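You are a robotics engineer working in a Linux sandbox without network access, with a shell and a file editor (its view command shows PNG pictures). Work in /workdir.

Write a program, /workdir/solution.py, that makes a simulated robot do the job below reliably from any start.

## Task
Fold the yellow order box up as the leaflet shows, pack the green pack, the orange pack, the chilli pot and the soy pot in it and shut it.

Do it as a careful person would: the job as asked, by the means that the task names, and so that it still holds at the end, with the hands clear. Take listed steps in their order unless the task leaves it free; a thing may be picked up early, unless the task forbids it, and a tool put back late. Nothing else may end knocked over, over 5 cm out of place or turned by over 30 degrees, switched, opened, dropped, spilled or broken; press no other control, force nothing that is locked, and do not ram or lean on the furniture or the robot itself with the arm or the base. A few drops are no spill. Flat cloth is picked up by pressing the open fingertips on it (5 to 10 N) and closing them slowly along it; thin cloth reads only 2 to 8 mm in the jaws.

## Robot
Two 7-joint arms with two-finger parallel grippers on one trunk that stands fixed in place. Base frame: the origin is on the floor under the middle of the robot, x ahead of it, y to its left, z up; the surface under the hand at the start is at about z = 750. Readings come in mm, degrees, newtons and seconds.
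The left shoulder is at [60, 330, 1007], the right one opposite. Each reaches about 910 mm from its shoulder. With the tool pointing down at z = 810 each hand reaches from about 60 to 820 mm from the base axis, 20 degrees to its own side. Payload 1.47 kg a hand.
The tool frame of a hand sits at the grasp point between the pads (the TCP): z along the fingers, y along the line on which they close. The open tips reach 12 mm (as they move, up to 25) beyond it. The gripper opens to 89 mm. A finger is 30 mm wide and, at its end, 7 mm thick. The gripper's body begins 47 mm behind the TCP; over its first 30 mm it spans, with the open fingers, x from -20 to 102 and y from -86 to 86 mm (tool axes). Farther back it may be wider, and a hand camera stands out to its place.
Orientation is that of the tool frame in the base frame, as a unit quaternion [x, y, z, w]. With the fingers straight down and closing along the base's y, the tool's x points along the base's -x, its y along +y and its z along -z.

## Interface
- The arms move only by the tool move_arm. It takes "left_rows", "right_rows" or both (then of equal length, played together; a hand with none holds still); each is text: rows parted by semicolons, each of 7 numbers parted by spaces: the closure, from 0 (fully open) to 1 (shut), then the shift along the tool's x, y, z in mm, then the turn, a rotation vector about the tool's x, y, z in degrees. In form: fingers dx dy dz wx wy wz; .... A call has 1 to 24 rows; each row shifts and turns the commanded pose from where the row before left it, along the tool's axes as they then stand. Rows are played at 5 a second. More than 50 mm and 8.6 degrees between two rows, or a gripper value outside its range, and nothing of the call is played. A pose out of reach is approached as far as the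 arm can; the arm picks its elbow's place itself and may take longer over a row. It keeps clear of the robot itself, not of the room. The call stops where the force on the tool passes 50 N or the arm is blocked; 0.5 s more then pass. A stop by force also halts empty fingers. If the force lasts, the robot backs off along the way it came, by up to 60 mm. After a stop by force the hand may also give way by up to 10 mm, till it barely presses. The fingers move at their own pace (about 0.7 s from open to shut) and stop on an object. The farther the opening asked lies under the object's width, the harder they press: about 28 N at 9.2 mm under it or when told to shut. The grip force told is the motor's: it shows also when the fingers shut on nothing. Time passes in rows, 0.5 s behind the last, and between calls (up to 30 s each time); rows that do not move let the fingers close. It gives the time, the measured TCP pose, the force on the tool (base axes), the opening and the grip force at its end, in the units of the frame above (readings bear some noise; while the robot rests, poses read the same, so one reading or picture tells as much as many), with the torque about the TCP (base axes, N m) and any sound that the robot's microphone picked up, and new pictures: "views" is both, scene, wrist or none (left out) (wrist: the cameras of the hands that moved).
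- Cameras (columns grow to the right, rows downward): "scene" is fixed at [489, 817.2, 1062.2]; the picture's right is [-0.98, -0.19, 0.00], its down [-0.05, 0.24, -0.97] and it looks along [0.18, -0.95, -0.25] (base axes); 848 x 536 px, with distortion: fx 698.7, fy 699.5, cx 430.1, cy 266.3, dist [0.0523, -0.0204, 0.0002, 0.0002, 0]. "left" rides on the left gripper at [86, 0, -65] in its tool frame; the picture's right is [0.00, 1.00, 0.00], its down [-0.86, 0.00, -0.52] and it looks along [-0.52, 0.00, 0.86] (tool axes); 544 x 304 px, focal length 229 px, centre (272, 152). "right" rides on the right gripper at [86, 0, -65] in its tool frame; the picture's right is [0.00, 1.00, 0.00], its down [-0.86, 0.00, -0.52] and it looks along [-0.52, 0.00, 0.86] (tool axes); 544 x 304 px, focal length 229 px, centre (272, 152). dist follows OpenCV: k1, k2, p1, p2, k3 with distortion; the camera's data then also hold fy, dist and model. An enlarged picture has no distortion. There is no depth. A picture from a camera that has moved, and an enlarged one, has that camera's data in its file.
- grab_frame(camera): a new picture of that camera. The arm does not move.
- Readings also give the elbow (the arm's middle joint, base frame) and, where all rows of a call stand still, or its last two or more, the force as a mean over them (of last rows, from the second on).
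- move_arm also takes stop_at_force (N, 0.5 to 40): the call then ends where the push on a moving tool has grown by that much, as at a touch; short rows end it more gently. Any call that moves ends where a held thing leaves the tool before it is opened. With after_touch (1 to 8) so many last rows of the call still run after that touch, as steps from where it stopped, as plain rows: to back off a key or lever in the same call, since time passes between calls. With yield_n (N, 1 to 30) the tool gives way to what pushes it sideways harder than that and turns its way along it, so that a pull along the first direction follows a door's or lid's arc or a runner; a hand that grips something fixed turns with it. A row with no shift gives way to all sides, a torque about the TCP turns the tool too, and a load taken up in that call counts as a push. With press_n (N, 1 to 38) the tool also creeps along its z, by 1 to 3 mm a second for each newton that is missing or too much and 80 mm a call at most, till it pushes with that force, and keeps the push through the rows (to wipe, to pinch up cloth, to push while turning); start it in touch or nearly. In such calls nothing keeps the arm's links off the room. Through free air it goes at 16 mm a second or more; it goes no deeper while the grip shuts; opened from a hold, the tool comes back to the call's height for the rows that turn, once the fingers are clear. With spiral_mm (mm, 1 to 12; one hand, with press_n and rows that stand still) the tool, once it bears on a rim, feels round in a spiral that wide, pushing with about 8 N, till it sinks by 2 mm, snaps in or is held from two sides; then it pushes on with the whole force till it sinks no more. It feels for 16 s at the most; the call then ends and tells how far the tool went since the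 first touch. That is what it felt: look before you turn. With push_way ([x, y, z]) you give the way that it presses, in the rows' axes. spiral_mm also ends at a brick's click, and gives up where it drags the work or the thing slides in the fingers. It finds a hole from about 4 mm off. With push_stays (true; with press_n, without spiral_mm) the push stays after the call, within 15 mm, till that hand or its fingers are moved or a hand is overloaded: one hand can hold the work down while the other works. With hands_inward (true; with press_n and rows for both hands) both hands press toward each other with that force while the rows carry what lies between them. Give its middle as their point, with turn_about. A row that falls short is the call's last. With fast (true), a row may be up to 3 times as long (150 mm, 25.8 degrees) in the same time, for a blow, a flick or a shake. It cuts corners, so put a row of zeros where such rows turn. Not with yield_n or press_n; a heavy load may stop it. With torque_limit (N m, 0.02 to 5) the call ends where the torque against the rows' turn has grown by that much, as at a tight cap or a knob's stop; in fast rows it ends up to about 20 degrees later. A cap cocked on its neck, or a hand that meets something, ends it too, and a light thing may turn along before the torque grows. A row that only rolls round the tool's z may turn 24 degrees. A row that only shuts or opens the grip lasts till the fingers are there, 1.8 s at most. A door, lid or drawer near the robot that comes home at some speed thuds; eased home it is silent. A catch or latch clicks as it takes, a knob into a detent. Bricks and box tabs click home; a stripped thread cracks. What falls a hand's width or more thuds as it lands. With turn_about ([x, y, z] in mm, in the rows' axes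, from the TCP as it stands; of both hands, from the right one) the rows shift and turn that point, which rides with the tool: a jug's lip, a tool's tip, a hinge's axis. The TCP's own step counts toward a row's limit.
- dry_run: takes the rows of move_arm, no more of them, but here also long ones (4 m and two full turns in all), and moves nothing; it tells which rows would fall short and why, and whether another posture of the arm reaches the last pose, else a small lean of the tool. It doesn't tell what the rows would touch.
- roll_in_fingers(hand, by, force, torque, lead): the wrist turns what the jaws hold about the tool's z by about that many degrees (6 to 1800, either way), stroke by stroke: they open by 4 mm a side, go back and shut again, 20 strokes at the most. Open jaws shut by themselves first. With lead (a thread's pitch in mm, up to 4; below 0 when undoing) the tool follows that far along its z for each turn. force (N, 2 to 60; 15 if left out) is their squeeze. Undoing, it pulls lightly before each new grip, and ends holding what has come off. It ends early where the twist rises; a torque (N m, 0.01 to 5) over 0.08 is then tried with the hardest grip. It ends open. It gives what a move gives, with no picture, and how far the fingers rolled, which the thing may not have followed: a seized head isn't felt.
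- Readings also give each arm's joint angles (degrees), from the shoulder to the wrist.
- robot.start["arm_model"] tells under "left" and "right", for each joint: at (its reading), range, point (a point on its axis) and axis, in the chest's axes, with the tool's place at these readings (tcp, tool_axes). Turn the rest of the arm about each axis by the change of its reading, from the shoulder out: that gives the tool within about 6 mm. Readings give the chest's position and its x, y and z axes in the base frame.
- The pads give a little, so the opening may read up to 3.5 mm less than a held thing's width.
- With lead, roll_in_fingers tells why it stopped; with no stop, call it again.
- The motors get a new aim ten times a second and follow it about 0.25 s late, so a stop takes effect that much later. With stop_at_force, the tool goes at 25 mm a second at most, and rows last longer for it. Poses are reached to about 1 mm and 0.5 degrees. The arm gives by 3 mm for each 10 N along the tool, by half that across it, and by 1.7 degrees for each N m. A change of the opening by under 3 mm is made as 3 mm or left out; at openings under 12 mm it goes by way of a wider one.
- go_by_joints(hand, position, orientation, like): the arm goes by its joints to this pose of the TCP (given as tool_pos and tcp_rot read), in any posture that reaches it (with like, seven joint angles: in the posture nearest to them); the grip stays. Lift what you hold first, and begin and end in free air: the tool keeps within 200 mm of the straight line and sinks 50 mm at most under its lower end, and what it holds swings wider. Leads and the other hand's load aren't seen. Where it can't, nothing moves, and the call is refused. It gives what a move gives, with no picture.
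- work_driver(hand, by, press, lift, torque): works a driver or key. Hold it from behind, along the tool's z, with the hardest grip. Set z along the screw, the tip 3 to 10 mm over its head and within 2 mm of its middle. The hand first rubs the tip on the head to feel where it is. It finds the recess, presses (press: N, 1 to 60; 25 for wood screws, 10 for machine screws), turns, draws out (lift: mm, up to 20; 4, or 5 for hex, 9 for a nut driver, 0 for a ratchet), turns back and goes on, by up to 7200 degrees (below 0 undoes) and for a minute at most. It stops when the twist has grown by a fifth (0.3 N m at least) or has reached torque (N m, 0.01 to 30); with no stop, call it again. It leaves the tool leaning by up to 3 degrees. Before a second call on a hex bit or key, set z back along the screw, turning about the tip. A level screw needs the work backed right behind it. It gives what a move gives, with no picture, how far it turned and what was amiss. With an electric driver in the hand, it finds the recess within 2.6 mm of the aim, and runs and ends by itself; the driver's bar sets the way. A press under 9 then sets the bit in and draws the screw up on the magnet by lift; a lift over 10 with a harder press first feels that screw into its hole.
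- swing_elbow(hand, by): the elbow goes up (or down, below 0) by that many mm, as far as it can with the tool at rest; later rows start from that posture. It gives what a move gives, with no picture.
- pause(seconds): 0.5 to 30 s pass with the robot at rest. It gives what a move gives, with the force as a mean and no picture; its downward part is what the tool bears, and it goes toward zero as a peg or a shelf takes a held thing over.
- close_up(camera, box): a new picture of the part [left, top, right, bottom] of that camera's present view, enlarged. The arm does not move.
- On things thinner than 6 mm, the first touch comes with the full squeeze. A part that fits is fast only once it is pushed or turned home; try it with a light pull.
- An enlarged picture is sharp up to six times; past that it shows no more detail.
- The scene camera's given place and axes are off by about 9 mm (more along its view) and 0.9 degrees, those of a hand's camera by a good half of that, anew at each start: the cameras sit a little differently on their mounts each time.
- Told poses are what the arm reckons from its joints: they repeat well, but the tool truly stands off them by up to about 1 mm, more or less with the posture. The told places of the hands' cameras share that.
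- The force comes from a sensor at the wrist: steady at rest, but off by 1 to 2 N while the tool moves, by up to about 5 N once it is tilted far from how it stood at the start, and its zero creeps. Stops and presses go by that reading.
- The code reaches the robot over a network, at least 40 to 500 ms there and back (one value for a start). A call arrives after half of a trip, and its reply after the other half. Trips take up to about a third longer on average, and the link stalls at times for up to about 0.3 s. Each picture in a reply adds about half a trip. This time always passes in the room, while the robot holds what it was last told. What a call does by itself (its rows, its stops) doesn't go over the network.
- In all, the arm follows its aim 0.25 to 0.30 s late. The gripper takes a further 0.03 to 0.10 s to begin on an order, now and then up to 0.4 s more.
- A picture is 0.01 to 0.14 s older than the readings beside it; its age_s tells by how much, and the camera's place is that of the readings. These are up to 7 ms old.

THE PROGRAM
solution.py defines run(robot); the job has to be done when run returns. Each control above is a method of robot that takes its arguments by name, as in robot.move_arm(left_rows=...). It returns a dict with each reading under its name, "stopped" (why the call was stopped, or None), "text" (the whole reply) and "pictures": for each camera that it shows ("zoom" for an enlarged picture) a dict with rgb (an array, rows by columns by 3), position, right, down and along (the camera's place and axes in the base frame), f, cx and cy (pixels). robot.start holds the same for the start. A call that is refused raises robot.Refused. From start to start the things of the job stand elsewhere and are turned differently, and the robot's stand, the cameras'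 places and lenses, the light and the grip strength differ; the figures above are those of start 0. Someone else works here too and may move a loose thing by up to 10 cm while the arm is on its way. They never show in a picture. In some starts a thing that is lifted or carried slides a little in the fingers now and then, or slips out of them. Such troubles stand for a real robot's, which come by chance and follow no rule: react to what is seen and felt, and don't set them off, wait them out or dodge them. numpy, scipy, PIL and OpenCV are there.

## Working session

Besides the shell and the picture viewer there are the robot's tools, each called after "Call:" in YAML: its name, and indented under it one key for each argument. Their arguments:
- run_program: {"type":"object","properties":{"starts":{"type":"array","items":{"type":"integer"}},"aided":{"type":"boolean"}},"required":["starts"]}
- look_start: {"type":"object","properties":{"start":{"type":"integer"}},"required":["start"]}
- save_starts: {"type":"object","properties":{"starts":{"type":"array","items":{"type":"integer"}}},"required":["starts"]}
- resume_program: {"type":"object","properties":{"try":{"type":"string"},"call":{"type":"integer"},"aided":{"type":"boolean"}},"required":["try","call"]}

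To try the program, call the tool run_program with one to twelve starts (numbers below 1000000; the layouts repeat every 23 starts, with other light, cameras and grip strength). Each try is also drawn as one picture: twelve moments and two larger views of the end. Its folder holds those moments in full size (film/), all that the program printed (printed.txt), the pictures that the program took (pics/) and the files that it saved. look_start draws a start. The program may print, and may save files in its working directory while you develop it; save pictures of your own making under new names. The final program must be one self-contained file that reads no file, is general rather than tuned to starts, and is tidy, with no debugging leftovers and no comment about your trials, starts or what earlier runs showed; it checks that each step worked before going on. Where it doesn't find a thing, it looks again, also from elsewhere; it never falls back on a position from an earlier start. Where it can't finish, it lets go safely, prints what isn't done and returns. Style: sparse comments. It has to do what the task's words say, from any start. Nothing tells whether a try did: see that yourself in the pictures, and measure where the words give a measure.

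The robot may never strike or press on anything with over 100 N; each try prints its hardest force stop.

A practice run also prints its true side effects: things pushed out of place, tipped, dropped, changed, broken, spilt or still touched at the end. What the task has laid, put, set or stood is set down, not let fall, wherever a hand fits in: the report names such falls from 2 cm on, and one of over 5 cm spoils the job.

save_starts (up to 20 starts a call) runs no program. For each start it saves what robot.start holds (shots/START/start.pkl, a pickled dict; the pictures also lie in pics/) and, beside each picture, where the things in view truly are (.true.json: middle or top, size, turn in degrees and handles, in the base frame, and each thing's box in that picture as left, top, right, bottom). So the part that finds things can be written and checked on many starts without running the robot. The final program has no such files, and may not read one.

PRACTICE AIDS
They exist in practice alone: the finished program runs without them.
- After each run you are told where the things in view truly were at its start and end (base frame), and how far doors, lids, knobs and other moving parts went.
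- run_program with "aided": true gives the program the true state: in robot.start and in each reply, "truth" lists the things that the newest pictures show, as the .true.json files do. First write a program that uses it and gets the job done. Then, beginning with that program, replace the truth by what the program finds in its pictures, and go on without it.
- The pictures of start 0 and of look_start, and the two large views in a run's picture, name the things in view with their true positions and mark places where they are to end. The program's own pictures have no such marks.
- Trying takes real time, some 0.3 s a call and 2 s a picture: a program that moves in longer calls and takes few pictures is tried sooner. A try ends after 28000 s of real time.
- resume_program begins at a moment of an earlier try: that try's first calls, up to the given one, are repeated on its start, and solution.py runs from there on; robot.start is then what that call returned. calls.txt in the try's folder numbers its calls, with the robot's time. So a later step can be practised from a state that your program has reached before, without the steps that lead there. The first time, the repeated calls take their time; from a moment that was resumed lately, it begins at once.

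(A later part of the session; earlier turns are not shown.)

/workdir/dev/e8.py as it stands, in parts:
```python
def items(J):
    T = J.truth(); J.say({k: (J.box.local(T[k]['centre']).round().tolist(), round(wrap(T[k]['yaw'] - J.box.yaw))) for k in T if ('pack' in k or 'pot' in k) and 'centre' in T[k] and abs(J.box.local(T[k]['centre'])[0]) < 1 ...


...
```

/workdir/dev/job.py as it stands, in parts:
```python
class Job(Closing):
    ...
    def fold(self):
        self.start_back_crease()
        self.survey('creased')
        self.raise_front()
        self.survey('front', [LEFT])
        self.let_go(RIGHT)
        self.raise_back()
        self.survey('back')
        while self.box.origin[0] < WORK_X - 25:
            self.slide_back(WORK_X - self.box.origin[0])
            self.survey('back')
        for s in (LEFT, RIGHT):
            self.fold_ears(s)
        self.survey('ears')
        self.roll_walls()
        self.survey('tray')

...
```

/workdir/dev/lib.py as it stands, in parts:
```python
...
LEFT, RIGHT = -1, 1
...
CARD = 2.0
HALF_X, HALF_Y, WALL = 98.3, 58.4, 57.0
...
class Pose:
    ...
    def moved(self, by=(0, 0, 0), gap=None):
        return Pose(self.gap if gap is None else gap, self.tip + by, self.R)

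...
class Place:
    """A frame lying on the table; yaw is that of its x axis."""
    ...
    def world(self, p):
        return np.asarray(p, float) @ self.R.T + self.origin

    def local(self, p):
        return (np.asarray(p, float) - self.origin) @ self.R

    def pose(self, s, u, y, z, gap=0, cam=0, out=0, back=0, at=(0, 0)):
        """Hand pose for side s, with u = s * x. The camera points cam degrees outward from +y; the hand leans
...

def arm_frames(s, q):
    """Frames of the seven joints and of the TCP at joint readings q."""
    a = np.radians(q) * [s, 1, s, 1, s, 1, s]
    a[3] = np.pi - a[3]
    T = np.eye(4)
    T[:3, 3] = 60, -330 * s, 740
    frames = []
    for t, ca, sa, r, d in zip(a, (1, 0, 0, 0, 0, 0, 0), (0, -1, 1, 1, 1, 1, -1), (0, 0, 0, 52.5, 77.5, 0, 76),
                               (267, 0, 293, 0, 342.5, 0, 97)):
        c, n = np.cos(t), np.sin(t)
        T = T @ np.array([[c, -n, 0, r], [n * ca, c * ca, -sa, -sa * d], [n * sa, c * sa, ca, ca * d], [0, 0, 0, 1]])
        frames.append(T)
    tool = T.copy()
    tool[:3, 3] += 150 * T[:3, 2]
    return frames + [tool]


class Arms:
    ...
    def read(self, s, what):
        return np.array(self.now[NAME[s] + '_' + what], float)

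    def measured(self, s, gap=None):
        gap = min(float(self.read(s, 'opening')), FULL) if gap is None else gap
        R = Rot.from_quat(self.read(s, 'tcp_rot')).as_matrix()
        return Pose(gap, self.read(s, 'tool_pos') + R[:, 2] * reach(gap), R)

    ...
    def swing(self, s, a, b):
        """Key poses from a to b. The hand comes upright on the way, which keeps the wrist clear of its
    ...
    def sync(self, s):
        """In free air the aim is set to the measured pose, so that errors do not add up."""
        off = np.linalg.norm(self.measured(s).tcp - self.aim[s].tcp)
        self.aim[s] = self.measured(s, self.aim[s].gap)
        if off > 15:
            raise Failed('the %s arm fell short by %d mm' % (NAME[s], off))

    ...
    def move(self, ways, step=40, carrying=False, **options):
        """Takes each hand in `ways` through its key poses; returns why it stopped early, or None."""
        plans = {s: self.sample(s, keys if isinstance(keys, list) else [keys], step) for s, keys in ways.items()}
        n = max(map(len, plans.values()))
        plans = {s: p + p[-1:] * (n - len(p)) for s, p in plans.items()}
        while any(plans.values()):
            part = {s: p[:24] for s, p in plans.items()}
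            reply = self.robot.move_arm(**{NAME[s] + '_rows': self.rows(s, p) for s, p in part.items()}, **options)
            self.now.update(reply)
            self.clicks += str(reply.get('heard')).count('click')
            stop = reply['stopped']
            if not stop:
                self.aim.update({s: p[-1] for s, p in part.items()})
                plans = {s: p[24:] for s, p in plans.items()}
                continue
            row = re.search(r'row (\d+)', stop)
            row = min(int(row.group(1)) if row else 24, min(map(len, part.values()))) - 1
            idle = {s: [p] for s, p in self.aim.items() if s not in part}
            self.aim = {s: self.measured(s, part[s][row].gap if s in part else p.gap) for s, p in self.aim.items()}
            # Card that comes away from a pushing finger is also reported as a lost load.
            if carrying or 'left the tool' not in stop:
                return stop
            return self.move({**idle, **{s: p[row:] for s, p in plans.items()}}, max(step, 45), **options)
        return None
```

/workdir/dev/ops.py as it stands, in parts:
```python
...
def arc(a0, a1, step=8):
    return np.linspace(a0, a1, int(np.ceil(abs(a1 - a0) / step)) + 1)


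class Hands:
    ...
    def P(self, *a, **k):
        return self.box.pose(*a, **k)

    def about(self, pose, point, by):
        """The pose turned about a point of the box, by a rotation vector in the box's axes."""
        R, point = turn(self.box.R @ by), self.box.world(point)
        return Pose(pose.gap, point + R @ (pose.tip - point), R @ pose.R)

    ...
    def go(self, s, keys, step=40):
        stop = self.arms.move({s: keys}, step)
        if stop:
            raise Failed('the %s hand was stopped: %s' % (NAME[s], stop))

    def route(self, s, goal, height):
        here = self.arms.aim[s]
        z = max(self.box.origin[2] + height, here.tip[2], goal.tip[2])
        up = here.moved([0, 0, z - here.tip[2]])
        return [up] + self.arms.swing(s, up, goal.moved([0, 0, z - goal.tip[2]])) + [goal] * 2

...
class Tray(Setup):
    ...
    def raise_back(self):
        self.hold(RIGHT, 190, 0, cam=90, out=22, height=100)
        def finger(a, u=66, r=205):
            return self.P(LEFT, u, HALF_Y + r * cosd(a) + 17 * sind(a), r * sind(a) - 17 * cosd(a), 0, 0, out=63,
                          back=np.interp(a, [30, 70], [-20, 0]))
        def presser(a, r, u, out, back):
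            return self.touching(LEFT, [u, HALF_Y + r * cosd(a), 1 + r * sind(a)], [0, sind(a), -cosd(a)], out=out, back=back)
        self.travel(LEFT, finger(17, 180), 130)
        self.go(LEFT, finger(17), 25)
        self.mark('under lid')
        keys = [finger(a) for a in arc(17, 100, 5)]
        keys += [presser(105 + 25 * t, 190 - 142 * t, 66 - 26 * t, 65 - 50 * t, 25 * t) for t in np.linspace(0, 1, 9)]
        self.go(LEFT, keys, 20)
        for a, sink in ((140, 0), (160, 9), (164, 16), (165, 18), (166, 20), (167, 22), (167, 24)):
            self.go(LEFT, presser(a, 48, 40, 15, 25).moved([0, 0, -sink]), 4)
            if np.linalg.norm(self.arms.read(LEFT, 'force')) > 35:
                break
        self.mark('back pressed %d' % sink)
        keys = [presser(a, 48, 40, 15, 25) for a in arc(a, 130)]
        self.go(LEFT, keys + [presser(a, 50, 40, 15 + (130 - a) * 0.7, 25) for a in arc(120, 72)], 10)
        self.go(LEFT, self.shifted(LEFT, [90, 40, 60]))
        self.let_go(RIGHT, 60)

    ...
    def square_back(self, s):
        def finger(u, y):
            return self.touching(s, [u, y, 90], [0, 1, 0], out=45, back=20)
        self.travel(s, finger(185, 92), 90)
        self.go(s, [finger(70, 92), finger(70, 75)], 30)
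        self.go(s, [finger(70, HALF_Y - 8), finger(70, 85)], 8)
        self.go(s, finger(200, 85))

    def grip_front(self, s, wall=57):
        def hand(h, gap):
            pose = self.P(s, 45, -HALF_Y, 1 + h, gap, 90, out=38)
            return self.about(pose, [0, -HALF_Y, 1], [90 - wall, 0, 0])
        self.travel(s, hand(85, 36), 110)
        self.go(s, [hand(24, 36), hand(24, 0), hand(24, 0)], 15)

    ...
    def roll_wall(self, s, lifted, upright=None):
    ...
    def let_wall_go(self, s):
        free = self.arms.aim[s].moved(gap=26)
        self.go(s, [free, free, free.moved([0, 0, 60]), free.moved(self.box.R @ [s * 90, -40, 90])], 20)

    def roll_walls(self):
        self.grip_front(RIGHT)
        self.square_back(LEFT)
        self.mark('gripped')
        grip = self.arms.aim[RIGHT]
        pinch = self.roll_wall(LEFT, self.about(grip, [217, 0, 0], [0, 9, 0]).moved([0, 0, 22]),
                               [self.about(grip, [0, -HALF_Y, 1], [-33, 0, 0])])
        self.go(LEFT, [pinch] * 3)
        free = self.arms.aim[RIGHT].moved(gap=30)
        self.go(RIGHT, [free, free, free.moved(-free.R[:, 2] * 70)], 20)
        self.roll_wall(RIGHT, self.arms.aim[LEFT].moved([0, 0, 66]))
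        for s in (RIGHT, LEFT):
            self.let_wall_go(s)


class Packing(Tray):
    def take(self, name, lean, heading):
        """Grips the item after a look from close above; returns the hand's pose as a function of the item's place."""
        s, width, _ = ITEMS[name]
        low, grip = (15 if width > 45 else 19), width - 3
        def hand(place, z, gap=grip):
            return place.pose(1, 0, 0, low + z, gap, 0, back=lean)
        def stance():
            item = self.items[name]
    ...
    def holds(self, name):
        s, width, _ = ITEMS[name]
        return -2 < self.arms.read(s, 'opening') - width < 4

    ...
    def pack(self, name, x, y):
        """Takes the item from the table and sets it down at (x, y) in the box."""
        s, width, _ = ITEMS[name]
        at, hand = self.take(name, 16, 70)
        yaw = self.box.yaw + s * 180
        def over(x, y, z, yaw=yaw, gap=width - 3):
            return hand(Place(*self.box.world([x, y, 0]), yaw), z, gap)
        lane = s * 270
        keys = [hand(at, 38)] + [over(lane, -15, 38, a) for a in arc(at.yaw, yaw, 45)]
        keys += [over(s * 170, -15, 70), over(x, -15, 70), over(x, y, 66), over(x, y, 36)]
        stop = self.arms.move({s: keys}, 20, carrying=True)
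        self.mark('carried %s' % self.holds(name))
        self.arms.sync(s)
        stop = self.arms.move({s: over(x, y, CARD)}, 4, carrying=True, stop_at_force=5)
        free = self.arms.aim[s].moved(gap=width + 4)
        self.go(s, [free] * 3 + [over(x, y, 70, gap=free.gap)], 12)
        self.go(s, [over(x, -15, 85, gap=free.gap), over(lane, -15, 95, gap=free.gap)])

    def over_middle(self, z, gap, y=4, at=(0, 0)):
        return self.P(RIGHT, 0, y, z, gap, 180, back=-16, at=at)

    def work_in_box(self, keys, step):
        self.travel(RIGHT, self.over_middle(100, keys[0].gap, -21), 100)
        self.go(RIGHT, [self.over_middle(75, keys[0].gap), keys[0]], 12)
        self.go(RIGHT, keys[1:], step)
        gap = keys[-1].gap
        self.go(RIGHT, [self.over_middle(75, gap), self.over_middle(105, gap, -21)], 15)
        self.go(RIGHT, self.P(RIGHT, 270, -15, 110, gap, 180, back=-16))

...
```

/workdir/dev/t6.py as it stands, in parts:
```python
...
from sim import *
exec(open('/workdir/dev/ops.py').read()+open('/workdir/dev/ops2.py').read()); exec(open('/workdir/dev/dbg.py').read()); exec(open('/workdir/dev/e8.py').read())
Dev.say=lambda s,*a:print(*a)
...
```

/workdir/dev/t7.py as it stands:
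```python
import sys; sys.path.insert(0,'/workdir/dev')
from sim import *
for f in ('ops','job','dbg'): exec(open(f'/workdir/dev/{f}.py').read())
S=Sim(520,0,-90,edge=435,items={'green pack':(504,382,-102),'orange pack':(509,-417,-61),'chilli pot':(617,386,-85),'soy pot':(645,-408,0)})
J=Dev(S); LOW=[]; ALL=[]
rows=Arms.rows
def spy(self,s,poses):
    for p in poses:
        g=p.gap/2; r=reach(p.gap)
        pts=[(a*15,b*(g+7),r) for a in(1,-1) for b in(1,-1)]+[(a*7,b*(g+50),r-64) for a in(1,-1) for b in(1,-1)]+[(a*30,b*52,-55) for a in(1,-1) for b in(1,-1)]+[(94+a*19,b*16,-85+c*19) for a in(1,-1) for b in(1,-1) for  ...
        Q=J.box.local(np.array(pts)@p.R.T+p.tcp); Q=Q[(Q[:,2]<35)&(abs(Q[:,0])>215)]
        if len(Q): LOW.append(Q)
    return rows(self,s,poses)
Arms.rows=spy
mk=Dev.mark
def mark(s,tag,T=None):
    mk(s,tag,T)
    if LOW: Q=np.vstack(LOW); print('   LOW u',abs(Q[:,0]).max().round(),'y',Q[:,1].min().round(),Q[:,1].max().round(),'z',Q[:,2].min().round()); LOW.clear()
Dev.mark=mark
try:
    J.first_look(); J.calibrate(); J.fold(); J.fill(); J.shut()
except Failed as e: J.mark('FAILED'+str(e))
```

```bash
cd /workdir && python3 - <<'E'
s=open('dev/lib.py').read()
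s=s.replace('''def arm_frames(s, q):''','''def in_reach(s, pose):
    """The pose, drawn toward the shoulder if the arm would be stretched there."""
    x, y, z = pose.tcp - 247 * pose.R[:, 2] - [60, -330 * s, 1007]
    share = min(1, np.sqrt(690 ** 2 - z ** 2) / np.hypot(x, y))
    return pose.moved([(share - 1) * x, (share - 1) * y, 0])


def arm_frames(s, q):''')
s=s.replace("            idle = {s: [p] for s, p in self.aim.items() if s not in part}\n","            pressing = {s: p for s, p in self.aim.items() if s not in part and np.linalg.norm(self.measured(s).tcp - p.tcp) > 2}\n")
s=s.replace('''            return self.move({**idle, **{s: p[row:] for s, p in plans.items()}}, max(step, 45), **options)''','''            return (pressing and self.move(pressing, 4)) or self.move({s: p[row:] for s, p in plans.items()}, max(step, 45), **options)''')
open('dev/lib.py','w').write(s)
s=open('dev/ops.py').read()
s=s.replace("        return [up] + self.arms.swing(s, up, goal.moved([0, 0, z - goal.tip[2]])) + [goal] * 2","        keys = [up] + self.arms.swing(s, up, goal.moved([0, 0, z - goal.tip[2]]))\n        return [in_reach(s, key) for key in keys] + [goal] * 2")
old=s[s.index("    def roll_walls(self):"):s.index("class Packing")]
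new='''    def roll_walls(self):
        self.grip_front(LEFT)
        self.square_back(RIGHT)
        self.mark('gripped')
        grip = self.arms.aim[LEFT]
        pinch = self.roll_wall(RIGHT, self.about(grip, [-217, 0, 0], [0, -9, 0]).moved([0, 0, 22]),
                               [self.about(grip, [0, -HALF_Y, 1], [-33, 0, 0])])
        self.go(RIGHT, [pinch] * 3)
        free = self.arms.aim[LEFT].moved(gap=30)
        self.go(LEFT, [free, free, free.moved(-free.R[:, 2] * 70)], 20)
        self.roll_wall(LEFT, self.arms.aim[RIGHT].moved([0, 0, 66]))
        for s in (LEFT, RIGHT):
            self.let_wall_go(s)


'''
s=s.replace(old,new)
old=s[s.index("        yaw = self.box.yaw + s * 180\n"):s.index("    def over_middle")]
new='''        def over(x, y, z, gap=width - 3):
            return hand(Place(*self.box.world([x, y, 0]), self.box.yaw + s * np.interp(s * x, [60, 270], [180, 135])), z, gap)
        lane = s * 270
        keys = [hand(at, 38)] + [hand(Place(*self.box.world([lane, -15, 0]), a), 38) for a in arc(at.yaw, self.box.yaw + s * 135, 45)]
        keys += [over(s * 170, -15, 68), over(x, -15, 68), over(x, y, 66), over(x, y, 36)]
        stop = self.arms.move({s: keys}, 20, carrying=True)
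        self.mark('carried %s' % self.holds(name))
        self.arms.sync(s)
        stop = self.arms.move({s: over(x, y, CARD)}, 4, carrying=True, stop_at_force=5)
        free = self.arms.aim[s].moved(gap=width + 4)
        self.go(s, [free] * 3 + [over(x, y, 70, free.gap)], 12)
        self.go(s, [over(x, -15, 85, free.gap), over(lane, -15, 95, free.gap)])

'''
s=s.replace(old,new)
s=s.replace("self.P(RIGHT, 270, -15, 110, gap, 180, back=-16)","self.P(RIGHT, 270, -15, 110, gap, -130, back=-16)")
s=s.replace('''            self.go(LEFT, presser(a, 48, 40, 15, 25).moved([0, 0, -sink]), 4)
''','''            self.go(LEFT, presser(a, 48, 40, 15, 25).moved([0, 0, -sink]), 4)
            self.mark('press %d %s' % (sink, self.box.local(self.arms.measured(LEFT, 0).tip).round(1)))
''').replace("        self.mark('back pressed %d' % sink)\n","").replace('''        self.go(LEFT, keys, 20)
        for a, sink''','''        self.go(LEFT, keys, 20)
        self.mark('130')
        for a, sink''')
open('dev/ops.py','w').write(s)
E
sed -i 's/self.fold_ears(s)$/self.fold_ears(s)/' dev/job.py; time python3 dev/t7.py 2>&1 | grep -v LOW | tail -32| cut -c1-200
```

```text
FLAT:  | box [0 0 0] 0 tilt 0 |  [l J5 -10..2 J6 70..77 J7 -140..93] [r J5 -10..2 J6 70..77 J7 -140..93]
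lifted: front=4 back=62 | box [ 0 32 53] -0 tilt 63 rF[ 0  3 20] | R tip/back 11, L tip/front 2 [l J5 -110..0 J6 20..70 J7 -51..95]
CREASED: front=0 back=26 | box [ 0 -1  0] -0 tilt 0 | R tip/floor 4 [l J5 -76..0 J6 14..70 J7 -55..93]
front pushed: front=136 Lfe=-3 Rfe=-3 | box [0 1 0] -1 tilt 0 lF[1 0 5] rF[ 0  2 18] | R tip/floor 14, L tip/front 6, Lfe/Louter 5, Rfe/Router 5
FRONT: front=72 Lfe=0 Rfe=0 | box [0 1 0] -1 tilt 0 rF[ 0  1 18] |  [l J5 -100..0 J6 22..70 J7 -53..94]
under lid:  | box [0 0 0] 0 tilt 0 rF[ 1  0 24] | R tip/Rinner 13
130: back=126 lid=6 | box [ 0 -1  0] 0 tilt 0 lF[0 0 3] rF[ 0  0 24] | L tip/tuck 1, L tip/lid 4
press 0 [-39.9  25.7  37.5]: back=136 Lbe=-3 Rbe=-3 | box [ 0 -1  0] 0 tilt 0 lF[0 1 3] rF[ 0  0 24] | Lbe/Louter 5, Rbe/Router 5
press 9 [-40.   14.8  15.4]: front=55 back=165 lid=-4 Lbe=-30 Rbe=-30 | box [ 1 -2  0] 1 tilt 0 lF[ 0  1 11] rF[ 1  0 24] | Lbe/Louter 21, Rbe/Router 21, L tip/back 11
press 16 [-40.1  13.4   8.4]: front=37 back=178 lid=-16 Lbe=-40 Rbe=-40 | box [ 1 -2  0] 1 tilt 0 lF[-1 -2 18] rF[ 1  0 24] | 
press 18 [-40.2  13.2   8.2]:  | box [ 1 -2  0] 1 tilt 0 lF[-1 -1 26] rF[ 1  0 24] | floor/lid 6
press 20 [-40.2  13.1   7.9]:  | box [ 1 -2  0] 1 tilt 0 lF[-1  0 34] rF[ 1  0 24] | 
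press 22 [-40.2  13.2   7.9]:  | box [ 1 -2  0] 1 tilt 0 lF[-2  1 42] rF[ 0  0 24] | 
BACK: front=72 back=96 lid=0 Lbe=-19 Rbe=-19 | box [ 1 -3  0] 1 tilt 0 | L tip/lid 1
ear pushed: front=66 back=85 Lbe=148 | box [1 2 0] 1 tilt 0 lF[-1 -1  1] rF[ 0  0 20] | R linkb/lid 2, R linka/front 1, R tip/floor 13, L tip/Lbe 3, L body/Lwing 0 [l J5 -0..104 J6 22..93 J7 -8..126]
ear pushed: front=61 back=88 Lfe=158 Lbe=60 | box [1 2 0] 1 tilt 0 rF[ 0  0 20] | R linka/front 3, L tip/Lfe 2 [l J5 63..117 J6 22..41 J7 -30..27]
ear pushed: front=66 Lfe=84 Rbe=145 | box [1 4 0] 1 tilt 0 lF[ 1 -1 20] | L linka/lid 2, L linkb/front 1, L tip/floor 15, R tip/Rbe 3 [r J5 0..103 J6 20..77 J7 -9..130]
ear pushed: front=59 Rfe=163 Rbe=58 | box [0 5 0] 1 tilt 0 lF[ 1 -1 20] | L linkb/front 2, R tip/Rfe 3 [r J5 61..116 J6 20..40 J7 -30..28]
EARS: front=72 back=92 Rfe=87 | box [0 6 0] 1 tilt 0 | L tip/front 0
gripped: front=57 | box [1 0 1] -0 tilt 0 | L tip/front 57, R tip/lid 1 [l J5 -0..65 J6 -44..70 J7 52..109]
under: front=55 | box [-1 -1 55] -1 tilt 10 |  [l J5 19..23 J6 -44..-39 J7 54..56]
up: front=57 Rbe=89 Router=82 Rtop=10 Rinner=9 | box [ 2 -1  2] -1 tilt 1 lF[-1  1  2] | R tip/Rinner 2 [l J5 19..23 J6 -44..-39 J7 54..56] [r J5 -31..56 J6 18..51 J7 -47..50]
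150: front=90 Rfe=90 Router=89 Rtop=79 Rinner=80 | box [0 0 0] 0 tilt 0 rF[ 1 -1  2] | Rtop/Rwing 6, back/Rtop 5, R tip/Router 5 [l J5 24..44 J6 -43..16 J7 54..72] [r J5 -54..-31 J6 14..20 J7 50..76]
pressed 13: back=90 Rtop=90 Rinner=90 | box [0 0 0] -0 tilt 0 lF[ 2  1 -1] rF[-2 -3 20] | R tip/Rinner 9, R body/Rtop 33 [r J5 -117..-53 J6 11..18 J7 76..140]
latched 1 after 0:  | box [0 0 0] -0 tilt 0 |  [r J5 -117..-52 J6 10..18 J7 74..140]
under: front=85 | box [ 0 -9 62] 0 tilt 8 | R tip/Router 52, R tip/Rinner 50, Rbe/Rinner 4 [l J5 -13..52 J6 16..50 J7 -6..106] [r J5 -53..-35 J6 13..21 J7 58..74]
up: Louter=3 Ltop=31 Linner=11 | box [ 0 -1  0] 0 tilt 0 | Rfe/Rinner 11, Rbe/Router 8, Rbe/Rinner 8, L tip/Linner 3, Lbe/Louter 7, Rfe/Router 11, Rbe/Rtop 9 [l J5 -37..-8 J6 20..50 J7 -2..57] [r J5 -
150: Lfe=87 | box [ 0 -2  0] 0 tilt 0 rF[0 0 2] | L tip/Lfe 0 [l J5 -73..-37 J6 20..28 J7 57..90]
pressed 9: front=90 Lbe=56 | box [-1 -4  0] 1 tilt 0 lF[ 1  3 20] rF[ 0 -4  2] | L tip/Lfe 1, L body/Lfe 20, L tip/Lbe 1, front/Rtop 10
latched 0 after 4: front=85 Lfe=84 | box [ 0 -4  0] 0 tilt 0 rF[0 0 4] | L tip/Lbe 2, L tip/Lfe 36 [l J5 -115..-71 J6 25..34 J7 89..129]
FAILEDno click:  | box [ 0 -4  0] 0 tilt 0 rF[0 0 4] | 
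real	0m48.563s
user	0m48.607s
sys	0m0.060s
```

```bash
cd /workdir && cat > dev/data.py <<'E'
import pickle,glob,cv2,numpy as np
def load(f):
    d=pickle.load(open(f,'rb')); d['f']=f
    for p in d['pics'].values(): p['rgb']=cv2.imdecode(p['rgb'],1)
    return d
def shots(pat,tags=None):
    for f in sorted(glob.glob(f'/workdir/runs/{pat}/shot*.pkl')):
        d=load(f)
        if tags is None or d['tag'] in tags: yield d
def sheet(ims,path,n=2,scale=1):
    ims=list(ims); ims+=[ims[0]*0]*(-len(ims)%n)
    im=np.vstack([np.hstack(ims[i:i+n]) for i in range(0,len(ims),n)])
    cv2.imwrite(path,cv2.resize(im,None,fx=scale,fy=scale,interpolation=cv2.INTER_AREA)[...,::-1])
E
python3 - <<'E'
import sys; sys.path.insert(0,'dev')
from data import *
D=list(shots('034_start0')); print([d['tag'] for d in D])
ims=[]
for i in (0,1,10,11,12,13,14,19,20,21):
    ims+= [D[i]['pics'][c]['rgb'] for c in('left','right')]
sheet(ims,'tmp/a.png',4,.85)
E
```

```text
['A', 'flat', 'green pack', 'orange pack', 'orange pack', 'soy pot', 'flat', 'flat', 'flat', 'flat', 'creased', 'front', 'back', 'ears', 'tray', 'green pack', 'orange pack', 'chilli pot', 'soy pot', 'packed', 'flaps', 'shut']
```

View /workdir/tmp/a.png

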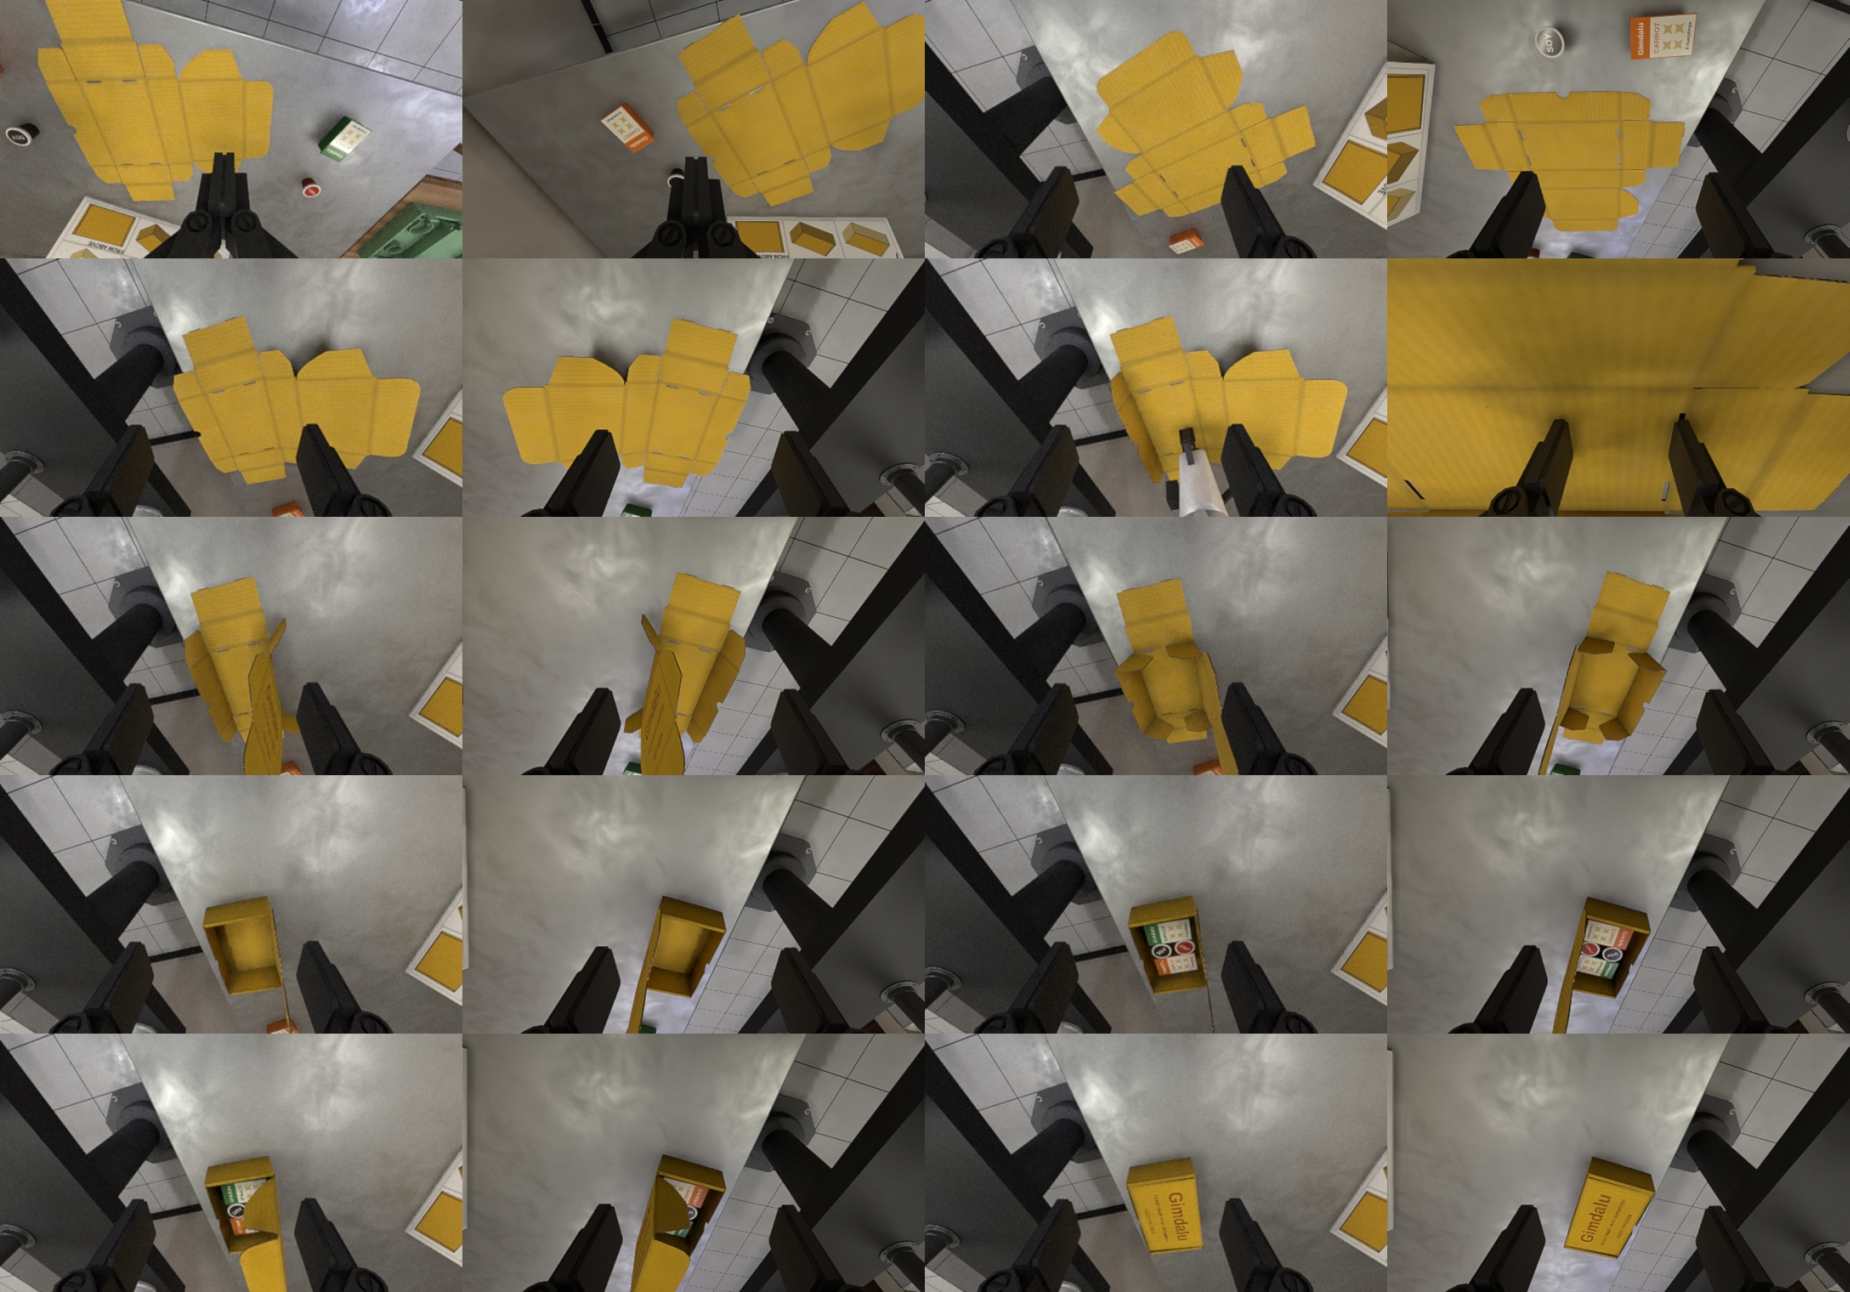

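```bash
cd /workdir && python3 - <<'E'
import sys; sys.path.insert(0,'dev')
from data import *
names=['green pack','orange pack','chilli pot','soy pot']
def rect(p,c,z=779,h=60,res=1):
    R=np.array([p['right'],p['down'],p['along']]).T
    g=np.arange(-h,h,res); X,Y=np.meshgrid(-g,-g,indexing='ij'); P=np.dstack([X+c[0],Y+c[1],X*0+z])
    q=(P-p['position'])@R; uv=(q[...,:2]/q[...,2:]*p['f']+[p['cx'],p['cy']]).astype(np.float32)
    return cv2.remap(p['rgb'],uv,None,cv2.INTER_CUBIC)
ims=[]
for r in ('0','9','19','21'):
    D=list(shots('034_start'+r)); row=[]
    for n in names:
        c='left' if n[0] in 'gc' else 'right'
        row+=[rect(D[k]['pics'][c],D[0]['T0'][n]['centre']) for k in (0,1)]
        e=[d for d in D if d['tag']==n]
        row.append(rect(e[0]['pics'][c],e[0]['T0'][n]['centre']) if e else row[0]*0)
    ims+=row
sheet(ims,'tmp/a.png',12,1.2)
ims=[]
for d in list(shots('034_start9',names))[:6]: ims+=[p['rgb'] for c,p in d['pics'].items()][:1]
sheet(ims,'tmp/b.png',3,.8)
a,b=cv2.imread('tmp/a.png'),cv2.imread('tmp/b.png'); b=np.pad(b,((0,0),(0,a.shape[1]-b.shape[1]),(0,0))); cv2.imwrite('tmp/a.png',np.vstack([a,b]))
E
```

```text
(no output)
```

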